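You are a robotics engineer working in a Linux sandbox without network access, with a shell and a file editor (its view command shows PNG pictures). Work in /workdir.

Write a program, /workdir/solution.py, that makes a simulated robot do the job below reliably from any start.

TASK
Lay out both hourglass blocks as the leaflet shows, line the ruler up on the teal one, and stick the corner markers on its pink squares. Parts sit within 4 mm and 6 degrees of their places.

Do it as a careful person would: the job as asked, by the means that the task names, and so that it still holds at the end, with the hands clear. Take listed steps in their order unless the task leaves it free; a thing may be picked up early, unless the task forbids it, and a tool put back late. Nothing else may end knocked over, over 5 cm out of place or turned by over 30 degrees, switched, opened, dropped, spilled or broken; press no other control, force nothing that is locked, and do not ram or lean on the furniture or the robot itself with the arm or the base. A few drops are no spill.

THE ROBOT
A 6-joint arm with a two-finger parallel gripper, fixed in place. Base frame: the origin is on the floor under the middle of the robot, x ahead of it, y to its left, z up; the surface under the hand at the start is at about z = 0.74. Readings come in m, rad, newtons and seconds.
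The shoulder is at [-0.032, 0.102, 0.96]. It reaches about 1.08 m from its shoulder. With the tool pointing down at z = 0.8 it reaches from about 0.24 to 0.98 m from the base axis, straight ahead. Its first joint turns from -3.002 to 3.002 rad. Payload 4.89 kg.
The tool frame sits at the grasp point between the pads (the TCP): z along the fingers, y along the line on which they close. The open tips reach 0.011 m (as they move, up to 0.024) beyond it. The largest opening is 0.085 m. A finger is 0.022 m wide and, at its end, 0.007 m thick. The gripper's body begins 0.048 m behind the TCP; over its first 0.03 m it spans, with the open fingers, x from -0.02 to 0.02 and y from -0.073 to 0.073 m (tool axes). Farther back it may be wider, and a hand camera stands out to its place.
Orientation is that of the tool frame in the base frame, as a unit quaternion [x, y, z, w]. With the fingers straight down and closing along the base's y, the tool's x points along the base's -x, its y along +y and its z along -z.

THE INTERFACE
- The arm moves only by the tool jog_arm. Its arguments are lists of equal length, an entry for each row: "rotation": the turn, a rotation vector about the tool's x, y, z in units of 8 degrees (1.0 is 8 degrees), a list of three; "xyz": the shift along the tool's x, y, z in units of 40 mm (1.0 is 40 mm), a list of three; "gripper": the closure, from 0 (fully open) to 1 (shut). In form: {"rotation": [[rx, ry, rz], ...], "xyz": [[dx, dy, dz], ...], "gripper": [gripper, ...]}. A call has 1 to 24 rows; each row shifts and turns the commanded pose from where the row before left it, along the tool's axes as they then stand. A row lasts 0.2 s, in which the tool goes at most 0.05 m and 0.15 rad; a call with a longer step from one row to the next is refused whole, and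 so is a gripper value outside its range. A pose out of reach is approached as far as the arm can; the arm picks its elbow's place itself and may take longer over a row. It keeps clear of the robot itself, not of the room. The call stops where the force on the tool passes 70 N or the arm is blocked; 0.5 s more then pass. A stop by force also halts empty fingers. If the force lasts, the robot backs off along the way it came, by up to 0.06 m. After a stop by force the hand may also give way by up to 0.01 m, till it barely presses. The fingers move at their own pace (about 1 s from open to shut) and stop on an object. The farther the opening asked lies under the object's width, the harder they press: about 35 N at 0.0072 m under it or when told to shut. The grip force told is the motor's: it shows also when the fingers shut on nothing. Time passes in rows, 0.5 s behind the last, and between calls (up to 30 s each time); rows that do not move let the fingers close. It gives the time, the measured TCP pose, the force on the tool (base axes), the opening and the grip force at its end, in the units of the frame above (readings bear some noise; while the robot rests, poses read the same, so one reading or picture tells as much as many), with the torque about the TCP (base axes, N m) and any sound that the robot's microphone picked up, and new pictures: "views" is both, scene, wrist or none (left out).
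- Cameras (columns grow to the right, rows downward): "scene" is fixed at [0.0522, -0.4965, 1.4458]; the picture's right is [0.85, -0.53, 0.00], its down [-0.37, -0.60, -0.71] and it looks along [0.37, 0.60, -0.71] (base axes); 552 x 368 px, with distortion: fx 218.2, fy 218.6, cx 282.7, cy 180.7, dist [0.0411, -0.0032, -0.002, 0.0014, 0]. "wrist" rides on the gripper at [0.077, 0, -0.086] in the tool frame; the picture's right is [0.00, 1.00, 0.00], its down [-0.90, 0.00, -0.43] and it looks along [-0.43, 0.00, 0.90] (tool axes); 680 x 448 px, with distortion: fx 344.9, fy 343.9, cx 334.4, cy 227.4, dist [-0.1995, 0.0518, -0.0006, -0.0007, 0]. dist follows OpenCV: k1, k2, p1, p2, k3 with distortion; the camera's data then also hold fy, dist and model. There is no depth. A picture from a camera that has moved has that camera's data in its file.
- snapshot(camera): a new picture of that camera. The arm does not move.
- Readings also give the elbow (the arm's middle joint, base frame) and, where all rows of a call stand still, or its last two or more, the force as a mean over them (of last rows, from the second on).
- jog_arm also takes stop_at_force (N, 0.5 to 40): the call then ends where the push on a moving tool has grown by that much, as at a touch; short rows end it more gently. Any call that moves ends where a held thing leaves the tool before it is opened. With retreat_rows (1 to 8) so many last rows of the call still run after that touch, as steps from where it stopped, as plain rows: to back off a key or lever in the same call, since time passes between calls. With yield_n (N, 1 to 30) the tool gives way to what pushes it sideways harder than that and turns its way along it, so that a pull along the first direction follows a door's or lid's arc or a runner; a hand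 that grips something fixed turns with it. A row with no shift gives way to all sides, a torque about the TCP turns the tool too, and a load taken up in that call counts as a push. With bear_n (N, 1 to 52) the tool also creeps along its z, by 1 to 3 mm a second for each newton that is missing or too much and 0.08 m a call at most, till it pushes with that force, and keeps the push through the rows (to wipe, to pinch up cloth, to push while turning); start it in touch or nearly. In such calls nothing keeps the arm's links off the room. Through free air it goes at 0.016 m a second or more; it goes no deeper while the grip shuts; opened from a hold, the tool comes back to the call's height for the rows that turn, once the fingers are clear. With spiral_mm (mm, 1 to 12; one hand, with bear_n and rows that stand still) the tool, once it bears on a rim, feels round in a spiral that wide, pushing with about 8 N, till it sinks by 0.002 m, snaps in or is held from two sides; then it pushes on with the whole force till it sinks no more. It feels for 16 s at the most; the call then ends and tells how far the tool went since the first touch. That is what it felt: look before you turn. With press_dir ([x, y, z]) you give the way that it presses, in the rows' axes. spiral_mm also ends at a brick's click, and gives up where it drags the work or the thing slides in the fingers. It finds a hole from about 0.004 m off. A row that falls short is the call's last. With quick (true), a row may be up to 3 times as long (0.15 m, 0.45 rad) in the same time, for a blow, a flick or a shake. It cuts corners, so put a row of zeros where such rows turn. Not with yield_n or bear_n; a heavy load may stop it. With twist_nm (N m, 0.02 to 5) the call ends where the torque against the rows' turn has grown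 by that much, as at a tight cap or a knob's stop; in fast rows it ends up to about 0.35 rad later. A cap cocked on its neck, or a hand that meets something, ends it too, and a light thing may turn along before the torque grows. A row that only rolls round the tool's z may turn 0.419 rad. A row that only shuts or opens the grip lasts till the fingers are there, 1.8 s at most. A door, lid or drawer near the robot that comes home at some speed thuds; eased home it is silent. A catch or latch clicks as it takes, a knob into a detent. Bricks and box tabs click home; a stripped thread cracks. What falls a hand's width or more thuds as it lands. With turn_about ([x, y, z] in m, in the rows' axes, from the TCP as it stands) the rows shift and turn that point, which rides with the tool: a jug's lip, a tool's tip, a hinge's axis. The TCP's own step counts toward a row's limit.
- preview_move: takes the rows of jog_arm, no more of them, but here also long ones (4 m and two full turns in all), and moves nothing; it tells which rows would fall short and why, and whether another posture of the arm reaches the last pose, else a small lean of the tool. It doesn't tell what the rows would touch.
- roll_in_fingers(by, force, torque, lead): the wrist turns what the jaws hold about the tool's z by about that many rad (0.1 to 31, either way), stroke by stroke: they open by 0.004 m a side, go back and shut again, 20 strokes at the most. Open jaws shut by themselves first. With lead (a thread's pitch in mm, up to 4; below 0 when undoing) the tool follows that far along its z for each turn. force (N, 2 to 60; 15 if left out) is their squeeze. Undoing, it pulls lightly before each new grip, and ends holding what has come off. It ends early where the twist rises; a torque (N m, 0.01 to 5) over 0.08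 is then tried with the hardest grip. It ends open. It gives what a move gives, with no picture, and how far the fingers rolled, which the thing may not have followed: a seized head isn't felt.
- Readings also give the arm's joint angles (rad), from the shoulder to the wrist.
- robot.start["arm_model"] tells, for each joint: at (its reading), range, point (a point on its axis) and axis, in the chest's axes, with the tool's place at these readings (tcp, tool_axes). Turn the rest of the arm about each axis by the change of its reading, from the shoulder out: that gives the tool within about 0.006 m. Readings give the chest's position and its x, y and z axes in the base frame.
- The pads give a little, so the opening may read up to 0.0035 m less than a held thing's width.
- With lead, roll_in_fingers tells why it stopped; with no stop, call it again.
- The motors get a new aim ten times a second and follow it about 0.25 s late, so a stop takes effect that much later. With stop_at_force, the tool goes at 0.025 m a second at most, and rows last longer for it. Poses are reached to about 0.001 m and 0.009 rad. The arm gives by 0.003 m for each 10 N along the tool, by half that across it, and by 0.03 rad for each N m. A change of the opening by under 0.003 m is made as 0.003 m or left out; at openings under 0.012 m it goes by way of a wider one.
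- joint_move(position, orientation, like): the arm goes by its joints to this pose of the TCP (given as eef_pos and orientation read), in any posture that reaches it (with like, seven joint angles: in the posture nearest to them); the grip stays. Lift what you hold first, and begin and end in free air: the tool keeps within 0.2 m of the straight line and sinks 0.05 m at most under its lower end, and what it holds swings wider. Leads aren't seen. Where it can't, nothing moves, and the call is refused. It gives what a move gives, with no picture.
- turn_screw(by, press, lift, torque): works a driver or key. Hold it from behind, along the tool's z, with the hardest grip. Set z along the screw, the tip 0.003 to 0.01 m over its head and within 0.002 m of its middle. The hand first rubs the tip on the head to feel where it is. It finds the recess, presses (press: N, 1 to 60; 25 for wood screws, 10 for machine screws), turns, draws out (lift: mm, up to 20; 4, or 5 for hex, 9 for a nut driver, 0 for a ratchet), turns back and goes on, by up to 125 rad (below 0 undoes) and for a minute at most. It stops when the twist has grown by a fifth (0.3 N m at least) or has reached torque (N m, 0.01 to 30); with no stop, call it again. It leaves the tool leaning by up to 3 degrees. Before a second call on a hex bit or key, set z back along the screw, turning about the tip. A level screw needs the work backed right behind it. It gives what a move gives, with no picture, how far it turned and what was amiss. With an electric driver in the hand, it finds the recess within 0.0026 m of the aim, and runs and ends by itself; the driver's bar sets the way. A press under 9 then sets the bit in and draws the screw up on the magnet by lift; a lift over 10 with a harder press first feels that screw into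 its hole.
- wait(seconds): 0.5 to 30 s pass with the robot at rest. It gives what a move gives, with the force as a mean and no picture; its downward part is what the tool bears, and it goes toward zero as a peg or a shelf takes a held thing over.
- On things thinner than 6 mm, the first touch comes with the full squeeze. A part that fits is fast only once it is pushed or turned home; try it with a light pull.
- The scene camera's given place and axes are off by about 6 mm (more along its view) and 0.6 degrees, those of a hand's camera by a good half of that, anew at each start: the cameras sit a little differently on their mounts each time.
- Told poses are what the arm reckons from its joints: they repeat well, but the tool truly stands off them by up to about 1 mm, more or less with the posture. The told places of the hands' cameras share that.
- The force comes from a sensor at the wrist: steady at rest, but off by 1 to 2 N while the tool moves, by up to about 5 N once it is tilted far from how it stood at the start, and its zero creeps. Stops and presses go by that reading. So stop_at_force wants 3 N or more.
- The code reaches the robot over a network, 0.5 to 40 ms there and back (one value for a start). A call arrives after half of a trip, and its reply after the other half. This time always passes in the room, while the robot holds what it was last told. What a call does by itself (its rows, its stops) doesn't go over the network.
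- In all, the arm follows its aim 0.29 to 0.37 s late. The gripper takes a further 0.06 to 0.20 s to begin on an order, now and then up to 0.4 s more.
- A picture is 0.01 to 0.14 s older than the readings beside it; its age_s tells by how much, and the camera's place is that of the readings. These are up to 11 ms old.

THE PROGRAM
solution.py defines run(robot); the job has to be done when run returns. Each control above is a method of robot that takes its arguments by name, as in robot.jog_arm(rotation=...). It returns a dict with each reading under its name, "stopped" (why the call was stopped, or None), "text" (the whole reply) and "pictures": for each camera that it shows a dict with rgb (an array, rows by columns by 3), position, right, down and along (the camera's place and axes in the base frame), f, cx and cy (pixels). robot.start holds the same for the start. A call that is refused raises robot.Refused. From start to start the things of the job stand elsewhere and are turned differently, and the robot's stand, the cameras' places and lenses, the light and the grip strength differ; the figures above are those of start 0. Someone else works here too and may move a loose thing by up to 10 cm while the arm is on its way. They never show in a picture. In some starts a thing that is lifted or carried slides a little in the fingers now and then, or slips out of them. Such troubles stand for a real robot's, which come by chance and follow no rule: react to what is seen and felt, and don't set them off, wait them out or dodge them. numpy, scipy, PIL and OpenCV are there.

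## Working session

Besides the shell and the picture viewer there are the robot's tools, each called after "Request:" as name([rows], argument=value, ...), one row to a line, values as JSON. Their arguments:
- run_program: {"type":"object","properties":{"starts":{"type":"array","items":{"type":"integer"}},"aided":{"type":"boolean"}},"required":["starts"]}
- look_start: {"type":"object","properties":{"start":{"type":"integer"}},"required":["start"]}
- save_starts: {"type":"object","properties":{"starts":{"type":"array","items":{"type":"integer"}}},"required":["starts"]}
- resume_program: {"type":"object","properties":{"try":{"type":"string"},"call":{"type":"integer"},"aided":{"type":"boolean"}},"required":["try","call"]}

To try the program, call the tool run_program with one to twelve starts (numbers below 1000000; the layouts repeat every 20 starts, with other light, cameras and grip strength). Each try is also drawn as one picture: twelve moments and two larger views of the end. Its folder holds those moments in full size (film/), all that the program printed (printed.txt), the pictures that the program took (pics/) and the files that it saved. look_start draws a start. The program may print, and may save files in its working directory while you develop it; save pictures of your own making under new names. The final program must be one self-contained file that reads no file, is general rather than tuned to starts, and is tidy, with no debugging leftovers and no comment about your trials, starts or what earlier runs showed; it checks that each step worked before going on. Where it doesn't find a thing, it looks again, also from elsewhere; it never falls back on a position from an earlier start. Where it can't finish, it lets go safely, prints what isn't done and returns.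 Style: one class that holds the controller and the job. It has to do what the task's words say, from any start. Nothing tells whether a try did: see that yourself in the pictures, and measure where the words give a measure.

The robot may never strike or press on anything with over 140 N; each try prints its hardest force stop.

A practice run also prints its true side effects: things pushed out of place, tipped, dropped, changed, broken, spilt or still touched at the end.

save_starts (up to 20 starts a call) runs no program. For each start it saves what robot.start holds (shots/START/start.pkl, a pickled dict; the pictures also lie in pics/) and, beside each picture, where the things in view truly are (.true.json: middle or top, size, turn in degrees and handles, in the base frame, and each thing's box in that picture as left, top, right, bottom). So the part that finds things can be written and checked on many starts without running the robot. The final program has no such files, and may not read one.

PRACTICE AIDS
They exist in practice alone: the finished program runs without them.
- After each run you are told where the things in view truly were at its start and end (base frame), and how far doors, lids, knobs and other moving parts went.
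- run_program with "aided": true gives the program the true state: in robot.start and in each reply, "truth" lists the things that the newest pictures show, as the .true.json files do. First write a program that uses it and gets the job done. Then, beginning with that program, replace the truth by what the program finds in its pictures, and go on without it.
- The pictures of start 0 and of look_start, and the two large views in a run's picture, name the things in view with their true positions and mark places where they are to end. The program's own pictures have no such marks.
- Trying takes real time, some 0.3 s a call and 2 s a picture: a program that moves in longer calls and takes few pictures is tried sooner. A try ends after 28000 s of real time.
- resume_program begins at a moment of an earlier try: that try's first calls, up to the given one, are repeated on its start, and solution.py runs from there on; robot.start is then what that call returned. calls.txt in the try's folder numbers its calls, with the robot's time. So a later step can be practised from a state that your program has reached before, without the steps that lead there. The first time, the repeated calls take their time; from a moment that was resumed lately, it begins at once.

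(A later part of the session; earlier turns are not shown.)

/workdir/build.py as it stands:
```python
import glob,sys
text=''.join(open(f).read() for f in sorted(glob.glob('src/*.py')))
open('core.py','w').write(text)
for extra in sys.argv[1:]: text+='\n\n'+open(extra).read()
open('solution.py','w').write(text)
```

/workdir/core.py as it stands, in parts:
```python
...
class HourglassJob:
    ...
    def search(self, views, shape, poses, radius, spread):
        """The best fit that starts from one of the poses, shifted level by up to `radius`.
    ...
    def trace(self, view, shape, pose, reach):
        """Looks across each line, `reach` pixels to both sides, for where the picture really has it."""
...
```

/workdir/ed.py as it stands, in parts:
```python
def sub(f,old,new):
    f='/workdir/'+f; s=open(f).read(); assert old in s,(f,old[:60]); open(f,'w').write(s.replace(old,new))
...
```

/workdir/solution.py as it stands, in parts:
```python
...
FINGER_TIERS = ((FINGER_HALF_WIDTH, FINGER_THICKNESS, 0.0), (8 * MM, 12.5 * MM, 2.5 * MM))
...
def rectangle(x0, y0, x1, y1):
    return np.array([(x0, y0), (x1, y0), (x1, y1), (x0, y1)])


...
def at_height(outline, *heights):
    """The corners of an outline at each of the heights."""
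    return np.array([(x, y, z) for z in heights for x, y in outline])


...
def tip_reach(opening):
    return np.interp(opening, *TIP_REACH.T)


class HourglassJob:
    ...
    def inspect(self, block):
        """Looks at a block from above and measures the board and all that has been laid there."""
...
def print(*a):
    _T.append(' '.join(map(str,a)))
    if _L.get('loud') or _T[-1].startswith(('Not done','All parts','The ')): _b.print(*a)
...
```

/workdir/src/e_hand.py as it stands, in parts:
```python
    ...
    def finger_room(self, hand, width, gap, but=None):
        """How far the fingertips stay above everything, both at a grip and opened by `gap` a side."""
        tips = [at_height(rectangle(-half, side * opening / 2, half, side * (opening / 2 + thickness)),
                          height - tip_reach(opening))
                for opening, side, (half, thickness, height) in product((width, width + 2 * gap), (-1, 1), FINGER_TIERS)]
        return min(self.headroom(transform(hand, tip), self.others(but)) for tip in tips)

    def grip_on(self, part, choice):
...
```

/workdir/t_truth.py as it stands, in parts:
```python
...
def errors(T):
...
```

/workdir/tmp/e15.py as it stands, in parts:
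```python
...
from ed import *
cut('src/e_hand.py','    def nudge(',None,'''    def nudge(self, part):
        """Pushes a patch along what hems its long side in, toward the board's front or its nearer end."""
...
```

```bash
cd /workdir && python3 build.py && awk 'length>120{print FILENAME": "FNR": "length}' solution.py; python3 -m pyflakes solution.py 2>&1 | head; python3 - <<'E'
import re,ast
s=open('/workdir/solution.py').read()
t=ast.parse(s)
names=[n.name for n in ast.walk(t) if isinstance(n,ast.FunctionDef)]+[x.id for n in t.body if isinstance(n,ast.Assign) for x in n.targets]
print([n for n in names if len(re.findall(r'\b'+n+r'\b',s))<2])
E
cat t_truth.py; cat odd.sh
```

```text
solution.py: 917: 121
python3.13: No module named pyflakes
['__init__']
"""true final errors of aided runs, from the last truth seen for each laid part"""
import sys,pickle
from core import *
def errors(T):
    b=next(t for t in T if 'layout' in t['name']); B=frame(*b['centre'][:2],0.76,b['yaw']*DEG); out=[]; ruler=None
    for s in HourglassJob.leaflet_steps():
        G=(ruler if s.kind=='marker' else B)@s.place
        C=[t for t in T if s.kind in t['name'] and (s.kind=='ruler' or s.colour in t['name'])]
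        t=min(C,key=lambda t:np.linalg.norm(G[:2,3]-t['centre'][:2]))
        if s.kind=='ruler': ruler=frame(*t['centre'][:2],0.768,t['yaw']*DEG)
        out.append((np.linalg.norm(G[:2,3]-t['centre'][:2])*1000,abs(wrap(t['yaw']-yaw_of(G)/DEG,90 if s.kind=='marker' else 360)),t['centre'][2]))
    return np.array(out)
if __name__=='__main__':
    for d in sys.argv[1:]:
        st,L=pickle.load(open(d+'/log.pkl','rb')); T=[t for k,kw,o in L[-6:][::-1] for t in o.get('truth') or []]
        E=errors(T); print(d,'max %.1f mm %.0f deg'%tuple(E[:,:2].max(0)),E[:,0].round(1).tolist())
#!/bin/bash
# odd.sh RUNDIR [n]: the unusual lines of a trace
grep -E "FAILED|MISS |CHOICE|GONE|SEARCH|ASIDE|LOST|MISSING|ROOM|CLEAR|STOPPED|SOUND|SCAN|AGAIN|NONE|False|refused|Not done|All parts|cpu" $1/trace.txt | cut -c1-${3:-140} | head -${2:-25}
```

```bash
cd /workdir && python3 - <<'E'
from ed import *
import inspect; print(inspect.getsource(sub))
sub('src/e_hand.py','''        tips = [at_height(rectangle(-half, side * opening / 2, half, side * (opening / 2 + thickness)),
                          height - tip_reach(opening))
                for opening, side, (half, thickness, height) in product((width, width + 2 * gap), (-1, 1), FINGER_TIERS)]
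''','''        tips = [at_height(rectangle(-half, side * opening / 2, half, side * (opening / 2 + thickness)),
                          height - tip_reach(opening))
                for opening in (width, width + 2 * gap) for side in (-1, 1)
                for half, thickness, height in FINGER_TIERS]
''')
E
python3 build.py && awk 'length>120{print FILENAME": "FNR": "length}' solution.py; python3 build.py trace_dev.py; cp -r src tmp/src_v4; tail -3 solution.py
```

```text
def sub(f,old,new):
    f='/workdir/'+f; s=open(f).read(); assert old in s,(f,old[:60]); open(f,'w').write(s.replace(old,new))

                for p in (o.get('pictures') or {}).values(): p['rgb']=None
            open('trace.txt','w').write('\n'.join(_T)+'\n')
            _pk.dump((dict(robot.start),_V),open('log.pkl','wb'))
```

Request:
run_program(starts=[441,443,446,449,450,451,454,455,458,459])

```text
start 441: the program ran to its end; ended at 568 s after 427 calls; force stops 0; side effects: none; picture: runs/024_start441/film.png
truly, at the start (base frame, m): gridded layout board middle [0.498, 0.254, 0.756], turned -46.0 degrees; white triangle patch middle [0.354, 0.441, 0.752], turned 59.0 degrees; navy triangle patch middle [0.176, 0.406, 0.752], turned -136.0 degrees; white triangle patch middle [0.678, -0.131, 0.752], turned -44.0 degrees; navy triangle patch middle [0.308, 0.237, 0.752], turned -58.0 degrees; teal triangle patch middle [0.292, 0.495, 0.752], turned 44.0 degrees; white triangle patch middle [0.558, -0.042, 0.752], turned -125.0 degrees; teal triangle patch middle [0.241, 0.339, 0.752], turned -136.0 degrees; white triangle patch middle [0.387, 0.099, 0.752], turned 114.0 degrees; knobbed square ruler middle [0.778, -0.016, 0.761], turned -44.0 degrees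; white corner marker middle [0.216, 0.237, 0.751], turned -176.0 degrees; white corner marker middle [0.079, 0.427, 0.752], turned 131.0 degrees; white corner marker middle [0.243, 0.578, 0.752], turned -128.0 degrees; brown project board middle [0.459, 0.216, 0.744], turned -46.0 degrees
truly, at the end (base frame, m): gridded layout board middle [0.499, 0.255, 0.756], turned -46.0 degrees; white triangle patch middle [0.571, 0.198, 0.764], turned -136.0 degrees; navy triangle patch middle [0.463, 0.309, 0.764], turned -136.0 degrees; white triangle patch middle [0.464, 0.351, 0.764], turned -46.0 degrees; navy triangle patch middle [0.422, 0.351, 0.764], turned 44.0 degrees; teal triangle patch middle [0.572, 0.24, 0.764], turned -46.0 degrees; white triangle patch middle [0.422, 0.31, 0.764], turned 134.0 degrees; teal triangle patch middle [0.53, 0.199, 0.764], turned 135.0 degrees; white triangle patch middle [0.531, 0.241, 0.764], turned 44.0 degrees; knobbed square ruler middle [0.551, 0.192, 0.781], turned -46.0 degrees; white corner marker middle [0.632, 0.204, 0.775], turned -134.0 degrees; white corner marker middle [0.471, 0.206, 0.775], turned 135.0 degrees; white corner marker middle [0.551, 0.125, 0.775], turned 135.0 degrees; brown project board middle [0.459, 0.216, 0.744], turned -46.0 degrees; hourglass blocks leaflet middle [0.645, 0.461, 0.873], turned -54.0 degrees
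All parts are in their places.

start 443: the program ran to its end; ended at 539 s after 413 calls; force stops 0; side effects: none; picture: runs/024_start443/film.png
truly, at the start (base frame, m): gridded layout board middle [0.68, 0.286, 0.756], turned -45.0 degrees; white triangle patch middle [0.536, 0.458, 0.752], turned 45.0 degrees; navy triangle patch middle [0.355, 0.434, 0.752], turned -135.0 degrees; white triangle patch middle [0.873, -0.096, 0.752], turned -75.0 degrees; navy triangle patch middle [0.51, 0.186, 0.752], turned -64.0 degrees; teal triangle patch middle [0.458, 0.649, 0.752], turned 110.0 degrees; white triangle patch middle [0.762, -0.023, 0.752], turned -158.0 degrees; teal triangle patch middle [0.405, 0.277, 0.752], turned 101.0 degrees; white triangle patch middle [0.625, 0.112, 0.752], turned -45.0 degrees; knobbed square ruler middle [0.976, 0.143, 0.761], turned -47.0 degrees; white corner marker middle [0.319, 0.517, 0.752], turned -32.0 degrees; white corner marker middle [0.267, 0.387, 0.748], turned -127.0 degrees; white corner marker middle [0.25, 0.422, 0.752], turned 127.0 degrees; brown project board middle [0.641, 0.247, 0.744], turned -45.0 degrees
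truly, at the end (base frame, m): gridded layout board middle [0.68, 0.287, 0.756], turned -45.0 degrees; white triangle patch middle [0.754, 0.231, 0.764], turned -135.0 degrees; navy triangle patch middle [0.644, 0.342, 0.764], turned -135.0 degrees; white triangle patch middle [0.712, 0.273, 0.764], turned 45.0 degrees; navy triangle patch middle [0.602, 0.382, 0.764], turned 45.0 degrees; teal triangle patch middle [0.753, 0.273, 0.764], turned -45.0 degrees; white triangle patch middle [0.643, 0.382, 0.764], turned -45.0 degrees; teal triangle patch middle [0.712, 0.232, 0.764], turned 135.0 degrees; white triangle patch middle [0.603, 0.341, 0.764], turned 134.0 degrees; knobbed square ruler middle [0.733, 0.226, 0.781], turned -45.0 degrees; white corner marker middle [0.814, 0.238, 0.775], turned -45.0 degrees; white corner marker middle [0.733, 0.158, 0.775], turned -135.0 degrees; white corner marker middle [0.653, 0.239, 0.775], turned 135.0 degrees; brown project board middle [0.641, 0.248, 0.744], turned -45.0 degrees; hourglass blocks leaflet middle [0.843, 0.471, 0.873], turned -40.0 degrees
All parts are in their places.

start 446: the program ran to its end; ended at 550 s after 401 calls; force stops 0; side effects: none; picture: runs/024_start446/film.png
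truly, at the start (base frame, m): gridded layout board middle [0.573, 0.18, 0.756], turned -45.0 degrees; white triangle patch middle [0.43, 0.352, 0.752], turned 45.0 degrees; navy triangle patch middle [0.231, 0.459, 0.749], turned -140.0 degrees; white triangle patch middle [0.765, -0.166, 0.752], turned -43.0 degrees; navy triangle patch middle [0.43, 0.112, 0.752], turned -50.0 degrees; teal triangle patch middle [0.364, 0.418, 0.752], turned 45.0 degrees; white triangle patch middle [0.635, -0.079, 0.752], turned -135.0 degrees; teal triangle patch middle [0.29, 0.155, 0.75], turned 14.0 degrees; white triangle patch middle [0.523, -0.038, 0.752], turned 90.0 degrees; knobbed square ruler middle [0.846, 0.002, 0.761], turned 136.0 degrees; white corner marker middle [0.351, 0.536, 0.752], turned 124.0 degrees; white corner marker middle [0.238, 0.225, 0.752], turned -52.0 degrees; brown project board middle [0.535, 0.141, 0.744], turned -45.0 degrees; hourglass blocks leaflet middle [0.718, 0.36, 0.873], turned -49.0 degrees
truly, at the end (base frame, m): gridded layout board middle [0.573, 0.181, 0.756], turned -45.0 degrees; white triangle patch middle [0.605, 0.167, 0.764], turned 45.0 degrees; navy triangle patch middle [0.538, 0.235, 0.764], turned -135.0 degrees; white triangle patch middle [0.537, 0.276, 0.764], turned -45.0 degrees; navy triangle patch middle [0.495, 0.276, 0.764], turned 45.0 degrees; teal triangle patch middle [0.606, 0.125, 0.764], turned 135.0 degrees; white triangle patch middle [0.496, 0.234, 0.764], turned 135.0 degrees; teal triangle patch middle [0.648, 0.167, 0.764], turned -45.0 degrees; white triangle patch middle [0.647, 0.125, 0.764], turned -135.0 degrees; knobbed square ruler middle [0.626, 0.119, 0.781], turned -45.0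 degrees; white corner marker middle [0.545, 0.132, 0.775], turned 45.0 degrees; white corner marker middle [0.626, 0.051, 0.775], turned -45.0 degrees; white corner marker middle [0.707, 0.132, 0.775], turned -135.0 degrees; brown project board middle [0.535, 0.142, 0.744], turned -45.0 degrees; hourglass blocks leaflet middle [0.718, 0.36, 0.873], turned -49.0 degrees
All parts are in their places.

start 449: the program ran to its end; ended at 603 s after 435 calls; force stops 0; side effects: none; picture: runs/024_start449/film.png
truly, at the start (base frame, m): gridded layout board middle [0.529, 0.156, 0.756], turned -45.0 degrees; white triangle patch middle [0.387, 0.329, 0.752], turned 45.0 degrees; navy triangle patch middle [0.179, 0.305, 0.752], turned 102.0 degrees; white triangle patch middle [0.689, -0.237, 0.752], turned -129.0 degrees; navy triangle patch middle [0.347, 0.126, 0.752], turned 125.0 degrees; teal triangle patch middle [0.321, 0.395, 0.752], turned 45.0 degrees; white triangle patch middle [0.606, -0.126, 0.752], turned 48.0 degrees; teal triangle patch middle [0.264, 0.214, 0.752], turned 65.0 degrees; white triangle patch middle [0.431, -0.049, 0.752], turned 17.0 degrees; knobbed square ruler middle [0.742, -0.042, 0.761], turned -45.0 degrees; white corner marker middle [0.278, 0.475, 0.752], turned -116.0 degrees; white corner marker middle [0.343, 0.494, 0.75], turned -72.0 degrees; white corner marker middle [0.186, 0.465, 0.744], turned -115.0 degrees; brown project board middle [0.49, 0.117, 0.744], turned -45.0 degrees; hourglass blocks leaflet middle [0.76, 0.268, 0.873], turned -45.0 degrees
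truly, at the end (base frame, m): gridded layout board middle [0.529, 0.156, 0.756], turned -45.0 degrees; white triangle patch middle [0.602, 0.1, 0.764], turned -135.0 degrees; navy triangle patch middle [0.453, 0.252, 0.764], turned 45.0 degrees; white triangle patch middle [0.561, 0.142, 0.764], turned 45.0 degrees; navy triangle patch middle [0.493, 0.211, 0.764], turned -136.0 degrees; teal triangle patch middle [0.562, 0.1, 0.764], turned 135.0 degrees; white triangle patch middle [0.452, 0.21, 0.764], turned 135.0 degrees; teal triangle patch middle [0.602, 0.142, 0.764], turned -45.0 degrees; white triangle patch middle [0.493, 0.252, 0.764], turned -46.0 degrees; knobbed square ruler middle [0.581, 0.094, 0.781], turned -45.0 degrees; white corner marker middle [0.662, 0.107, 0.775], turned 135.0 degrees; white corner marker middle [0.501, 0.107, 0.775], turned -136.0 degrees; white corner marker middle [0.581, 0.027, 0.775], turned 135.0 degrees; brown project board middle [0.49, 0.117, 0.744], turned -45.0 degrees; hourglass blocks leaflet middle [0.76, 0.268, 0.873], turned -45.0 degrees
All parts are in their places.

start 450: the program ran to its end; ended at 531 s after 401 calls; force stops 0; side effects: none; picture: runs/024_start450/film.png
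truly, at the start (base frame, m): gridded layout board middle [0.68, 0.286, 0.756], turned -45.0 degrees; white triangle patch middle [0.536, 0.458, 0.752], turned 45.0 degrees; navy triangle patch middle [0.355, 0.434, 0.752], turned -135.0 degrees; white triangle patch middle [0.878, -0.104, 0.752], turned 1.0 degrees; navy triangle patch middle [0.483, 0.184, 0.752], turned -77.0 degrees; teal triangle patch middle [0.471, 0.644, 0.752], turned 100.0 degrees; white triangle patch middle [0.71, -0.001, 0.752], turned 58.0 degrees; teal triangle patch middle [0.398, 0.339, 0.752], turned 130.0 degrees; white triangle patch middle [0.585, 0.116, 0.752], turned 30.0 degrees; knobbed square ruler middle [0.969, 0.107, 0.761], turned 27.0 degrees; white corner marker middle [0.298, 0.491, 0.752], turned 48.0 degrees; white corner marker middle [0.378, 0.588, 0.749], turned -41.0 degrees; white corner marker middle [0.45, 0.517, 0.752], turned 158.0 degrees; brown project board middle [0.641, 0.247, 0.744], turned -45.0 degrees
truly, at the end (base frame, m): gridded layout board middle [0.68, 0.287, 0.756], turned -45.0 degrees; white triangle patch middle [0.753, 0.232, 0.764], turned -135.0 degrees; navy triangle patch middle [0.602, 0.383, 0.764], turned 45.0 degrees; white triangle patch middle [0.643, 0.383, 0.764], turned -45.0 degrees; navy triangle patch middle [0.644, 0.341, 0.764], turned -135.0 degrees; teal triangle patch middle [0.712, 0.231, 0.764], turned 135.0 degrees; white triangle patch middle [0.602, 0.341, 0.764], turned 135.0 degrees; teal triangle patch middle [0.753, 0.273, 0.764], turned -45.0 degrees; white triangle patch middle [0.712, 0.273, 0.764], turned 45.0 degrees; knobbed square ruler middle [0.732, 0.227, 0.781], turned -45.0 degrees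; white corner marker middle [0.731, 0.159, 0.775], turned 45.0 degrees; white corner marker middle [0.651, 0.239, 0.775], turned -135.0 degrees; white corner marker middle [0.812, 0.24, 0.775], turned 135.0 degrees; brown project board middle [0.641, 0.248, 0.744], turned -45.0 degrees; hourglass blocks leaflet middle [0.805, 0.52, 0.873], turned -50.0 degrees
All parts are in their places.

start 451: the program ran to its end; ended at 516 s after 383 calls; force stops 0; side effects: none; picture: runs/024_start451/film.png
truly, at the start (base frame, m): gridded layout board middle [0.604, 0.223, 0.756], turned -44.0 degrees; white triangle patch middle [0.458, 0.394, 0.752], turned 46.0 degrees; navy triangle patch middle [0.372, 0.567, 0.752], turned -149.0 degrees; white triangle patch middle [0.738, -0.17, 0.752], turned -153.0 degrees; navy triangle patch middle [0.376, 0.163, 0.752], turned -120.0 degrees; teal triangle patch middle [0.392, 0.458, 0.752], turned 46.0 degrees; white triangle patch middle [0.649, -0.08, 0.752], turned 3.0 degrees; teal triangle patch middle [0.335, 0.331, 0.752], turned -61.0 degrees; white triangle patch middle [0.51, 0.0, 0.749], turned -79.0 degrees; knobbed square ruler middle [0.906, 0.032, 0.761], turned -172.0 degrees; white corner marker middle [0.299, 0.264, 0.752], turned -12.0 degrees; white corner marker middle [0.208, 0.376, 0.752], turned -147.0 degrees; white corner marker middle [0.524, 0.438, 0.752], turned 142.0 degrees; brown project board middle [0.566, 0.184, 0.744], turned -44.0 degrees
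truly, at the end (base frame, m): gridded layout board middle [0.604, 0.224, 0.756], turned -44.0 degrees; white triangle patch middle [0.679, 0.169, 0.764], turned -134.0 degrees; navy triangle patch middle [0.568, 0.278, 0.764], turned -134.0 degrees; white triangle patch middle [0.637, 0.21, 0.764], turned 46.0 degrees; navy triangle patch middle [0.526, 0.318, 0.764], turned 46.0 degrees; teal triangle patch middle [0.637, 0.169, 0.764], turned 135.0 degrees; white triangle patch middle [0.567, 0.319, 0.764], turned -44.0 degrees; teal triangle patch middle [0.678, 0.211, 0.764], turned -44.0 degrees; white triangle patch middle [0.526, 0.277, 0.764], turned 136.0 degrees; knobbed square ruler middle [0.657, 0.162, 0.781], turned -44.0 degrees; white corner marker middle [0.737, 0.176, 0.775], turned 46.0 degrees; white corner marker middle [0.659, 0.094, 0.775], turned 136.0 degrees; white corner marker middle [0.576, 0.173, 0.775], turned 136.0 degrees; brown project board middle [0.566, 0.184, 0.744], turned -44.0 degrees; hourglass blocks leaflet middle [0.74, 0.417, 0.873], turned -45.0 degrees
All parts are in their places.

start 454: the program ran to its end; ended at 544 s after 414 calls; force stops 0; side effects: none; picture: runs/024_start454/film.png
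truly, at the start (base frame, m): gridded layout board middle [0.609, 0.286, 0.756], turned -45.0 degrees; white triangle patch middle [0.465, 0.458, 0.752], turned 45.0 degrees; navy triangle patch middle [0.284, 0.434, 0.752], turned -135.0 degrees; white triangle patch middle [0.787, -0.076, 0.752], turned -10.0 degrees; navy triangle patch middle [0.402, 0.242, 0.752], turned -134.0 degrees; teal triangle patch middle [0.383, 0.588, 0.752], turned 161.0 degrees; white triangle patch middle [0.69, 0.043, 0.752], turned -116.0 degrees; teal triangle patch middle [0.35, 0.368, 0.752], turned -135.0 degrees; white triangle patch middle [0.535, 0.092, 0.752], turned -69.0 degrees; knobbed square ruler middle [0.92, 0.088, 0.761], turned -175.0 degrees; white corner marker middle [0.297, 0.542, 0.752], turned -25.0 degrees; white corner marker middle [0.188, 0.455, 0.752], turned -116.0 degrees; white corner marker middle [0.188, 0.398, 0.749], turned 40.0 degrees
truly, at the end (base frame, m): gridded layout board middle [0.609, 0.287, 0.756], turned -45.0 degrees; white triangle patch middle [0.531, 0.341, 0.764], turned 135.0 degrees; navy triangle patch middle [0.532, 0.382, 0.764], turned 45.0 degrees; white triangle patch middle [0.573, 0.383, 0.764], turned -45.0 degrees; navy triangle patch middle [0.573, 0.342, 0.764], turned -135.0 degrees; teal triangle patch middle [0.641, 0.232, 0.764], turned 135.0 degrees; white triangle patch middle [0.683, 0.232, 0.764], turned -135.0 degrees; teal triangle patch middle [0.682, 0.274, 0.764], turned -45.0 degrees; white triangle patch middle [0.641, 0.273, 0.764], turned 45.0 degrees; knobbed square ruler middle [0.662, 0.226, 0.781], turned -44.0 degrees; white corner marker middle [0.743, 0.239, 0.775], turned -45.0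 degrees; white corner marker middle [0.663, 0.158, 0.775], turned -135.0 degrees; white corner marker middle [0.581, 0.238, 0.775], turned 45.0 degrees; brown project board middle [0.57, 0.248, 0.744], turned -45.0 degrees; hourglass blocks leaflet middle [0.8, 0.461, 0.873], turned -34.0 degrees
All parts are in their places.

start 455: the program ran to its end; ended at 638 s after 481 calls; force stops 0; side effects: none; picture: runs/024_start455/film.png
truly, at the start (base frame, m): gridded layout board middle [0.624, 0.341, 0.756], turned -44.0 degrees; white triangle patch middle [0.478, 0.512, 0.752], turned 46.0 degrees; navy triangle patch middle [0.29, 0.538, 0.752], turned 134.0 degrees; white triangle patch middle [0.739, -0.029, 0.752], turned 144.0 degrees; navy triangle patch middle [0.492, 0.231, 0.752], turned 52.0 degrees; teal triangle patch middle [0.362, 0.63, 0.752], turned -22.0 degrees; white triangle patch middle [0.776, 0.172, 0.752], turned -130.0 degrees; teal triangle patch middle [0.334, 0.385, 0.752], turned -112.0 degrees; white triangle patch middle [0.603, 0.149, 0.752], turned -58.0 degrees; knobbed square ruler middle [0.931, 0.133, 0.761], turned 131.0 degrees; white corner marker middle [0.436, 0.673, 0.75], turned -16.0 degrees; white corner marker middle [0.479, 0.629, 0.75], turned 74.0 degrees; white corner marker middle [0.195, 0.501, 0.752], turned 124.0 degrees; brown project board middle [0.585, 0.302, 0.744], turned -44.0 degrees
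truly, at the end (base frame, m): gridded layout board middle [0.624, 0.342, 0.756], turned -44.0 degrees; white triangle patch middle [0.546, 0.395, 0.764], turned 135.0 degrees; navy triangle patch middle [0.587, 0.396, 0.764], turned -134.0 degrees; white triangle patch middle [0.586, 0.437, 0.764], turned -44.0 degrees; navy triangle patch middle [0.545, 0.437, 0.764], turned 45.0 degrees; teal triangle patch middle [0.656, 0.287, 0.764], turned 136.0 degrees; white triangle patch middle [0.698, 0.287, 0.764], turned -134.0 degrees; teal triangle patch middle [0.697, 0.329, 0.764], turned -44.0 degrees; white triangle patch middle [0.656, 0.329, 0.764], turned 46.0 degrees; knobbed square ruler middle [0.677, 0.28, 0.781], turned -44.0 degrees; white corner marker middle [0.677, 0.211, 0.775], turned -44.0 degrees; white corner marker middle [0.596, 0.291, 0.775], turned 45.0 degrees; white corner marker middle [0.758, 0.294, 0.775], turned 136.0 degrees; brown project board middle [0.585, 0.302, 0.744], turned -44.0 degrees; hourglass blocks leaflet middle [0.83, 0.477, 0.873], turned -42.0 degrees
All parts are in their places.

start 458: the program ran to its end; ended at 608 s after 442 calls; force stops 0; side effects: none; picture: runs/024_start458/film.png
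truly, at the start (base frame, m): gridded layout board middle [0.506, 0.328, 0.756], turned -45.0 degrees; white triangle patch middle [0.361, 0.499, 0.752], turned 45.0 degrees; navy triangle patch middle [0.072, 0.456, 0.752], turned -32.0 degrees; white triangle patch middle [0.724, -0.045, 0.753], turned -160.0 degrees; navy triangle patch middle [0.321, 0.201, 0.75], turned -84.0 degrees; teal triangle patch middle [0.315, 0.663, 0.752], turned 143.0 degrees; white triangle patch middle [0.53, 0.029, 0.752], turned 94.0 degrees; teal triangle patch middle [0.247, 0.409, 0.752], turned -135.0 degrees; white triangle patch middle [0.429, 0.118, 0.752], turned -39.0 degrees; knobbed square ruler middle [0.795, 0.121, 0.761], turned 45.0 degrees; white corner marker middle [0.26, 0.521, 0.752], turned 69.0 degrees; white corner marker middle [0.278, 0.32, 0.752], turned 140.0 degrees; white corner marker middle [0.164, 0.5, 0.752], turned -77.0 degrees; brown project board middle [0.467, 0.289, 0.744], turned -45.0 degrees; hourglass blocks leaflet middle [0.638, 0.531, 0.873], turned -48.0 degrees
truly, at the end (base frame, m): gridded layout board middle [0.506, 0.328, 0.756], turned -45.0 degrees; white triangle patch middle [0.579, 0.273, 0.764], turned -135.0 degrees; navy triangle patch middle [0.428, 0.424, 0.764], turned 45.0 degrees; white triangle patch middle [0.538, 0.314, 0.764], turned 45.0 degrees; navy triangle patch middle [0.47, 0.382, 0.764], turned -135.0 degrees; teal triangle patch middle [0.579, 0.314, 0.764], turned -45.0 degrees; white triangle patch middle [0.428, 0.382, 0.764], turned 135.0 degrees; teal triangle patch middle [0.538, 0.273, 0.764], turned 135.0 degrees; white triangle patch middle [0.469, 0.424, 0.764], turned -45.0 degrees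; knobbed square ruler middle [0.559, 0.267, 0.781], turned -45.0 degrees; white corner marker middle [0.478, 0.28, 0.775], turned 45.0 degrees; white corner marker middle [0.558, 0.199, 0.775], turned 135.0 degrees; white corner marker middle [0.64, 0.279, 0.775], turned -135.0 degrees; brown project board middle [0.467, 0.289, 0.744], turned -45.0 degrees; hourglass blocks leaflet middle [0.638, 0.531, 0.873], turned -48.0 degrees
All parts are in their places.

start 459: the program ran to its end; ended at 552 s after 425 calls; force stops 0; side effects: none; picture: runs/024_start459/film.png
truly, at the start (base frame, m): gridded layout board middle [0.644, 0.251, 0.756], turned -45.0 degrees; white triangle patch middle [0.5, 0.423, 0.752], turned 45.0 degrees; navy triangle patch middle [0.279, 0.345, 0.752], turned 30.0 degrees; white triangle patch middle [0.83, -0.143, 0.752], turned -97.0 degrees; navy triangle patch middle [0.415, 0.215, 0.752], turned 92.0 degrees; teal triangle patch middle [0.435, 0.489, 0.752], turned 45.0 degrees; white triangle patch middle [0.651, -0.046, 0.752], turned 24.0 degrees; teal triangle patch middle [0.386, 0.333, 0.752], turned -135.0 degrees; white triangle patch middle [0.505, 0.077, 0.749], turned -93.0 degrees; knobbed square ruler middle [0.938, 0.008, 0.761], turned -180.0 degrees; white corner marker middle [0.433, 0.577, 0.752], turned 136.0 degrees; white corner marker middle [0.317, 0.498, 0.752], turned -123.0 degrees; white corner marker middle [0.533, 0.519, 0.749], turned -87.0 degrees; brown project board middle [0.605, 0.212, 0.744], turned -45.0 degrees; hourglass blocks leaflet middle [0.834, 0.415, 0.873], turned -35.0 degrees
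truly, at the end (base frame, m): gridded layout board middle [0.644, 0.252, 0.756], turned -45.0 degrees; white triangle patch middle [0.567, 0.305, 0.764], turned 135.0 degrees; navy triangle patch middle [0.566, 0.347, 0.764], turned 45.0 degrees; white triangle patch middle [0.676, 0.238, 0.764], turned 45.0 degrees; navy triangle patch middle [0.608, 0.307, 0.764], turned -135.0 degrees; teal triangle patch middle [0.676, 0.196, 0.764], turned 135.0 degrees; white triangle patch middle [0.608, 0.348, 0.764], turned -45.0 degrees; teal triangle patch middle [0.718, 0.238, 0.764], turned -45.0 degrees; white triangle patch middle [0.718, 0.196, 0.764], turned -134.0 degrees; knobbed square ruler middle [0.697, 0.191, 0.781], turned -45.0 degrees; white corner marker middle [0.777, 0.205, 0.775], turned 135.0 degrees; white corner marker middle [0.698, 0.122, 0.775], turned 135.0 degrees; white corner marker middle [0.615, 0.203, 0.775], turned -135.0 degrees; brown project board middle [0.605, 0.212, 0.744], turned -45.0 degrees; hourglass blocks leaflet middle [0.834, 0.415, 0.873], turned -35.0 degrees
All parts are in their places.
```

```bash
cd /workdir && cat > t_paste.py <<'E'
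"""true errors from compact pasted truth: lines 'start: B x y yaw; w x y yaw; ...' in mm/deg"""
import sys
from t_truth import *
N={'B':'layout','w':'white patch','n':'navy patch','t':'teal patch','R':'ruler','m':'white marker'}
for line in sys.stdin:
    if ':' not in line: continue
    s,r=line.split(':'); T=[]
    for e in r.split(';'):
        k,x,y,a=e.split(); T.append(dict(name=N[k],centre=[int(x)/1000,int(y)/1000,0],yaw=float(a)))
    E=errors(T); print(s,'max %.1f mm %.0f deg'%tuple(E[:,:2].max(0)),E[:,0].round(1).tolist())
E
python3 t_paste.py <<'E'
441: B 499 255 -46; w 571 198 -136; n 463 309 -136; w 464 351 -46; n 422 351 44; t 572 240 -46; w 422 310 134; t 530 199 135; w 531 241 44; R 551 192 -46; m 632 204 -134; m 471 206 135; m 551 125 135
443: B 680 287 -45; w 754 231 -135; n 644 342 -135; w 712 273 45; n 602 382 45; t 753 273 -45; w 643 382 -45; t 712 232 135; w 603 341 134; R 733 226 -45; m 814 238 -45; m 733 158 -135; m 653 239 135
446: B 573 181 -45; w 605 167 45; n 538 235 -135; w 537 276 -45; n 495 276 45; t 606 125 135; w 496 234 135; t 648 167 -45; w 647 125 -135; R 626 119 -45; m 545 132 45; m 626 51 -45; m 707 132 -135
449: B 529 156 -45; w 602 100 -135; n 453 252 45; w 561 142 45; n 493 211 -136; t 562 100 135; w 452 210 135; t 602 142 -45; w 493 252 -46; R 581 94 -45; m 662 107 135; m 501 107 -136; m 581 27 135
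450: B 680 287 -45; w 753 232 -135; n 602 383 45; w 643 383 -45; n 644 341 -135; t 712 231 135; w 602 341 135; t 753 273 -45; w 712 273 45; R 732 227 -45; m 731 159 45; m 651 239 -135; m 812 240 135
451: B 604 224 -44; w 679 169 -134; n 568 278 -134; w 637 210 46; n 526 318 46; t 637 169 135; w 567 319 -44; t 678 211 -44; w 526 277 136; R 657 162 -44; m 737 176 46; m 659 94 136; m 576 173 136
454: B 609 287 -45; w 531 341 135; n 532 382 45; w 573 383 -45; n 573 342 -135; t 641 232 135; w 683 232 -135; t 682 274 -45; w 641 273 45; R 662 226 -44; m 743 239 -45; m 663 158 -135; m 581 238 45
455: B 624 342 -44; w 546 395 135; n 587 396 -134; w 586 437 -44; n 545 437 45; t 656 287 136; w 698 287 -134; t 697 329 -44; w 656 329 46; R 677 280 -44; m 677 211 -44; m 596 291 45; m 758 294 136
458: B 506 328 -45; w 579 273 -135; n 428 424 45; w 538 314 45; n 470 382 -135; t 579 314 -45; w 428 382 135; t 538 273 135; w 469 424 -45; R 559 267 -45; m 478 280 45; m 558 199 135; m 640 279 -135
459: B 644 252 -45; w 567 305 135; n 566 347 45; w 676 238 45; n 608 307 -135; t 676 196 135; w 608 348 -45; t 718 238 -45; w 718 196 -134; R 697 191 -45; m 777 205 135; m 698 122 135; m 615 203 -135
E
for d in runs/024_*; do echo == $d; ./odd.sh $d 30 120 | grep -v SCAN; done
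```

```text
441 max 1.6 mm 2 deg [1.6, 0.7, 1.2, 0.9, 0.8, 0.7, 0.7, 0.4, 0.3, 0.6, 1.6, 0.6]
443 max 1.1 mm 1 deg [0.9, 1.1, 0.9, 0.2, 0.5, 0.7, 0.6, 0.6, 0.8, 0.8, 0.0, 0.8]
446 max 1.4 mm 0 deg [0.9, 0.4, 1.0, 1.1, 0.5, 1.4, 0.6, 0.8, 0.2, 0.3, 0.0, 0.3]
449 max 1.3 mm 1 deg [1.3, 0.6, 0.9, 0.2, 0.5, 0.7, 0.8, 0.8, 1.1, 0.3, 1.0, 0.8]
450 max 2.1 mm 0 deg [1.0, 1.2, 0.1, 0.8, 0.5, 0.7, 0.8, 0.7, 2.1, 0.8, 1.0, 0.8]
451 max 1.6 mm 1 deg [0.8, 0.7, 1.0, 0.3, 0.5, 0.1, 0.9, 0.4, 1.6, 0.6, 0.8, 0.4]
454 max 1.4 mm 1 deg [0.4, 0.6, 0.9, 0.8, 0.5, 1.4, 0.6, 0.6, 0.8, 1.3, 0.2, 0.6]
455 max 1.6 mm 1 deg [1.0, 0.5, 0.5, 0.3, 1.0, 0.9, 1.0, 1.4, 1.6, 0.5, 1.5, 0.4]
458 max 1.2 mm 0 deg [1.0, 1.2, 0.1, 0.8, 0.5, 0.7, 0.8, 0.6, 0.8, 0.8, 1.0, 0.3]
459 max 1.5 mm 1 deg [0.9, 0.6, 0.9, 1.1, 0.5, 0.4, 0.6, 0.7, 0.8, 1.5, 1.4, 1.4]
== runs/024_start441
 441 #337 first_in_reach CHOICE turn 23 lean 30 gap 8 off 0 w 25
 463 #350 set_aside ASIDE
All parts are in their places.
cpu 48 s, pictures 83
== runs/024_start443
 405 #318 first_in_reach CHOICE turn 90 lean -20 gap 8 off 0 w 22
 474 #365 first_in_reach CHOICE turn 90 lean 0 gap 5 off 0 w 19
All parts are in their places.
cpu 44 s, pictures 79
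== runs/024_start446
 250 #194 first_in_reach CHOICE turn 0 lean 25 gap 8 off 0 w 55
 273 #207 set_aside ASIDE
All parts are in their places.
cpu 47 s, pictures 82
== runs/024_start449
All parts are in their places.
cpu 54 s, pictures 91
== runs/024_start450
 402 #311 first_in_reach CHOICE turn 0 lean -15 gap 8 off 0 w 22
All parts are in their places.
cpu 41 s, pictures 79
== runs/024_start451
 162 #129 first_in_reach CHOICE turn 180 lean 8 gap 8 off 0 w 55
All parts are in their places.
cpu 41 s, pictures 80
== runs/024_start454
 176 #135 pick FAILED (689.9 42.3 748.0 y-116.3 t0.0) w 71.6
 182 #141 sight white patch GONE
All parts are in their places.
cpu 50 s, pictures 86
== runs/024_start455
   STOPPED 73 stopped in row 19: the held thing left the tool; the commanded pose is now the measured one [-0.9, -0.6, 0
  96 #73 hover FAILED
 127 #97 set_aside ASIDE
 127 #97 clear_away CLEAR
 266 #200 pick FAILED (602.9 148.6 748.1 y-58.3 t0.0) w 71.1
 272 #206 sight white patch GONE
   STOPPED 224 stopped in row 12: the held thing left the tool; the commanded pose is now the measured one [0.4, 0.4, 0.
 297 #224 hover FAILED
   STOPPED 338 stopped in row 7: the held thing left the tool; the commanded pose is now the measured one [-0.5, 0.9, 0.
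 447 #338 hover FAILED
 583 #439 first_in_reach CHOICE turn 68 lean -29 gap 8 off 0 w 25
 604 #451 set_aside ASIDE
All parts are in their places.
cpu 66 s, pictures 104
== runs/024_start458
  41 #34 first_in_reach CHOICE turn 0 lean -9 gap 8 off 0 w 55
  52 #40 follow MISS [0.3 1.5 3.3]
  56 #42 pick FAILED (322.3 202.0 745.2 y-85.4 t16.2) w 71.2
 146 #113 first_in_reach CHOICE turn 180 lean 24 gap 8 off 0 w 55
 173 #128 set_aside ASIDE
   STOPPED 240 stopped in row 7: the held thing left the tool; the commanded pose is now the measured one [-0.8, 0.0, 0.
 328 #240 hover FAILED
All parts are in their places.
cpu 50 s, pictures 89
== runs/024_start459
 296 #233 first_in_reach CHOICE turn 180 lean 10 gap 8 off 0 w 55
 499 #385 first_in_reach CHOICE turn 45 lean -19 gap 4 off -7 w 27
 519 #396 set_aside ASIDE
All parts are in their places.
cpu 51 s, pictures 87
```

View /workdir/runs/024_start455/film.png

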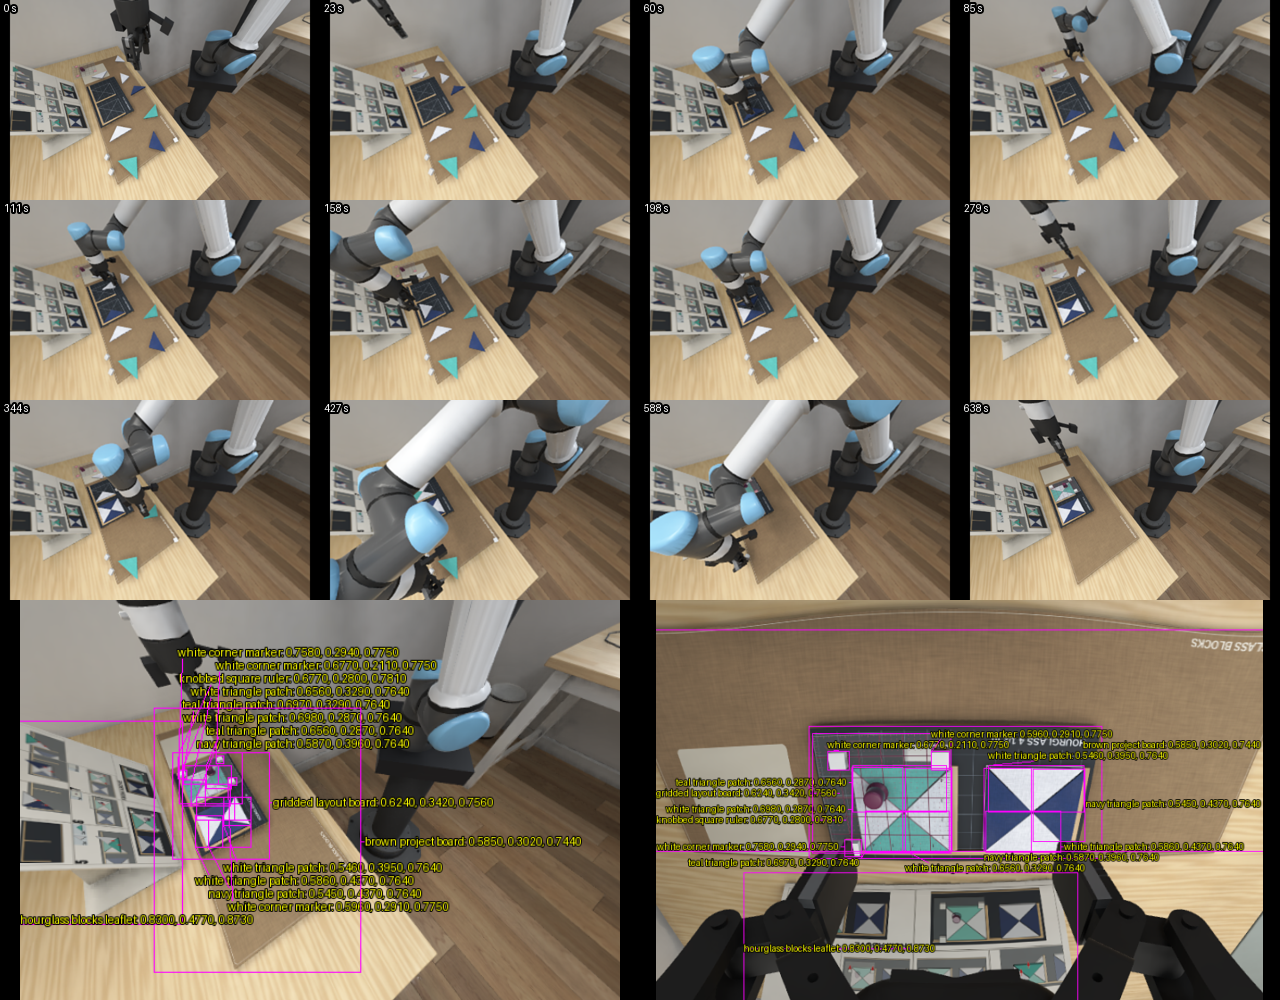

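```bash
cd /workdir && python3 - <<'E'
import glob,re
for f in sorted(glob.glob('runs/0*/trace.txt')):
    L=open(f).read().split('\n'); last=''; out=[]
    for i,l in enumerate(L):
        m=re.search(r'sight (\w+ \w+)',l)
        if m: last=m.group(1)
        if 'left the tool' in l or 'LOST' in l: out.append(last+'@'+l.split()[1])
    if out: print(f.split('/')[1],out)
print(len(glob.glob('runs/0*/trace.txt')))
E
sed -n '/#40/,/#128/p' runs/024_start458/trace.txt | grep -v short | cut -c1-170 | head -30
```

```text
014_start1 ['navy patch@39']
014_start9 ['white patch@141', 'white marker@353', 'white marker@415']
015_start208 ['navy patch@41', 'white patch@94', 'white marker@469', 'white marker@488']
015_start211 ['teal patch@299', 'teal patch@#299']
015_start212 ['teal patch@209']
015_start213 ['pink ruler@314', 'white marker@382']
016_start208 ['teal patch@204']
016_start214 ['pink ruler@534']
018_start320 ['navy patch@112', 'teal patch@227', 'white patch@278']
018_start323 ['white patch@75']
019_start323 ['teal patch@268', 'white marker@353']
019_start337 ['white patch@75', 'white patch@#75']
020_start10 ['pink ruler@133']
024_start455 ['white patch@73', 'white patch@224', 'teal patch@338']
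024_start458 ['teal patch@240']
67
  52 #40 follow MISS [0.3 1.5 3.3]
  56 #42 pick FAILED (322.3 202.0 745.2 y-85.4 t16.2) w 71.2
  65 #49 sight navy patch (72.2 456.1 747.9 y-31.9 t0.0)
  77 #57 pick True (72.1 456.1 747.9 y-31.9 t0.0) w 55.2 in hand (-0.3 -0.7 -21.3 y0.2 t0.3)
  80 #59 see_held True (-0.6 -0.4 -21.7 y0.2 t0.2) sup 0.90
  85 #62 lower True dz -0.3
  90 #67 inspect 0:12.6,-3.6,0.2 B(505.7 327.7 759.9 y-44.7 t0.0)
  98 #71 slide True [-6.4 11.4]
  99 #74 inspect 0:0.0,0.3,0.1 B(506.0 327.7 759.9 y-44.7 t0.0)
 106 #80 sight white patch (428.5 118.0 747.9 y-39.2 t0.0)
 116 #88 pick True (428.6 118.2 747.9 y-39.3 t0.0) w 55.2 in hand (0.1 -0.1 -21.6 y-0.1 t0.3)
 119 #90 see_held True (-0.2 -0.4 -21.6 y0.1 t0.7) sup 1.00
 122 #92 lower True dz 0.0
 129 #97 inspect 0:0.1,0.3,0.0 1:18.3,-12.7,0.0 B(506.1 327.8 759.9 y-44.7 t0.0)
 140 #102 slide True [-4.1 21.9]
 142 #105 inspect 0:-0.0,0.3,0.2 1:-0.6,0.2,0.1 B(505.9 327.8 759.9 y-44.7 t0.0)
 146 #111 sight navy patch (322.3 201.7 744.5 y-85.5 t13.4)
 146 #113 first_in_reach CHOICE turn 180 lean 24 gap 8 off 0 w 55
 161 #121 pick True (322.1 201.9 745.2 y-85.4 t14.5) w 55.2 in hand (0.7 0.0 -25.1 y179.9 t23.6)
 170 #126 lower True dz -1.3
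 173 #128 set_aside ASIDE
 557 #400 pick True (278.0 319.9 747.9 y-40.0 t0.0) w 18.8 in hand (0.0 -0.2 -25.8 y0.0 t0.3)
 560 #402 see_held True (0.4 -0.2 -25.8 y-0.0 t0.4) sup 1.00
 565 #405 lower True dz -0.1
 570 #410 inspect 4:-0.2,0.3,-0.2 5:-0.1,-0.8,-0.2 6:-0.5,-0.2,-0.5 7:0.2,-0.0,-0.2 8:-0.7,0.3,-0.1 9:0.2,-0.5,0.3 10:-0.5,0.2,0.1 B(505.8 327.8 759.9 y-44.7 t0.0)
 576 #416 sight white marker (259.6 521.4 747.9 y-20.7 t0.0)
 589 #425 pick True (259.5 521.4 747.9 y-20.7 t0.0) w 18.8 in hand (0.1 -0.0 -25.1 y-0.0 t0.2)
 592 #427 see_held True (0.6 -0.0 -25.1 y-0.0 t0.3) sup 0.91
 597 #430 lower True dz -0.0
 602 #435 inspect 4:-0.2,0.3,-0.2 5:-0.1,-0.8,-0.2 6:-0.5,-0.2,-0.5 7:0.2,-0.0,-0.2 8:-0.7,0.4,-0.2 9:0.3,-0.6,0.3 10:-0.5,0.2,0.1 11:-0.1,0.2,-0.1 B(505.9 327.8 759.9 y-
```

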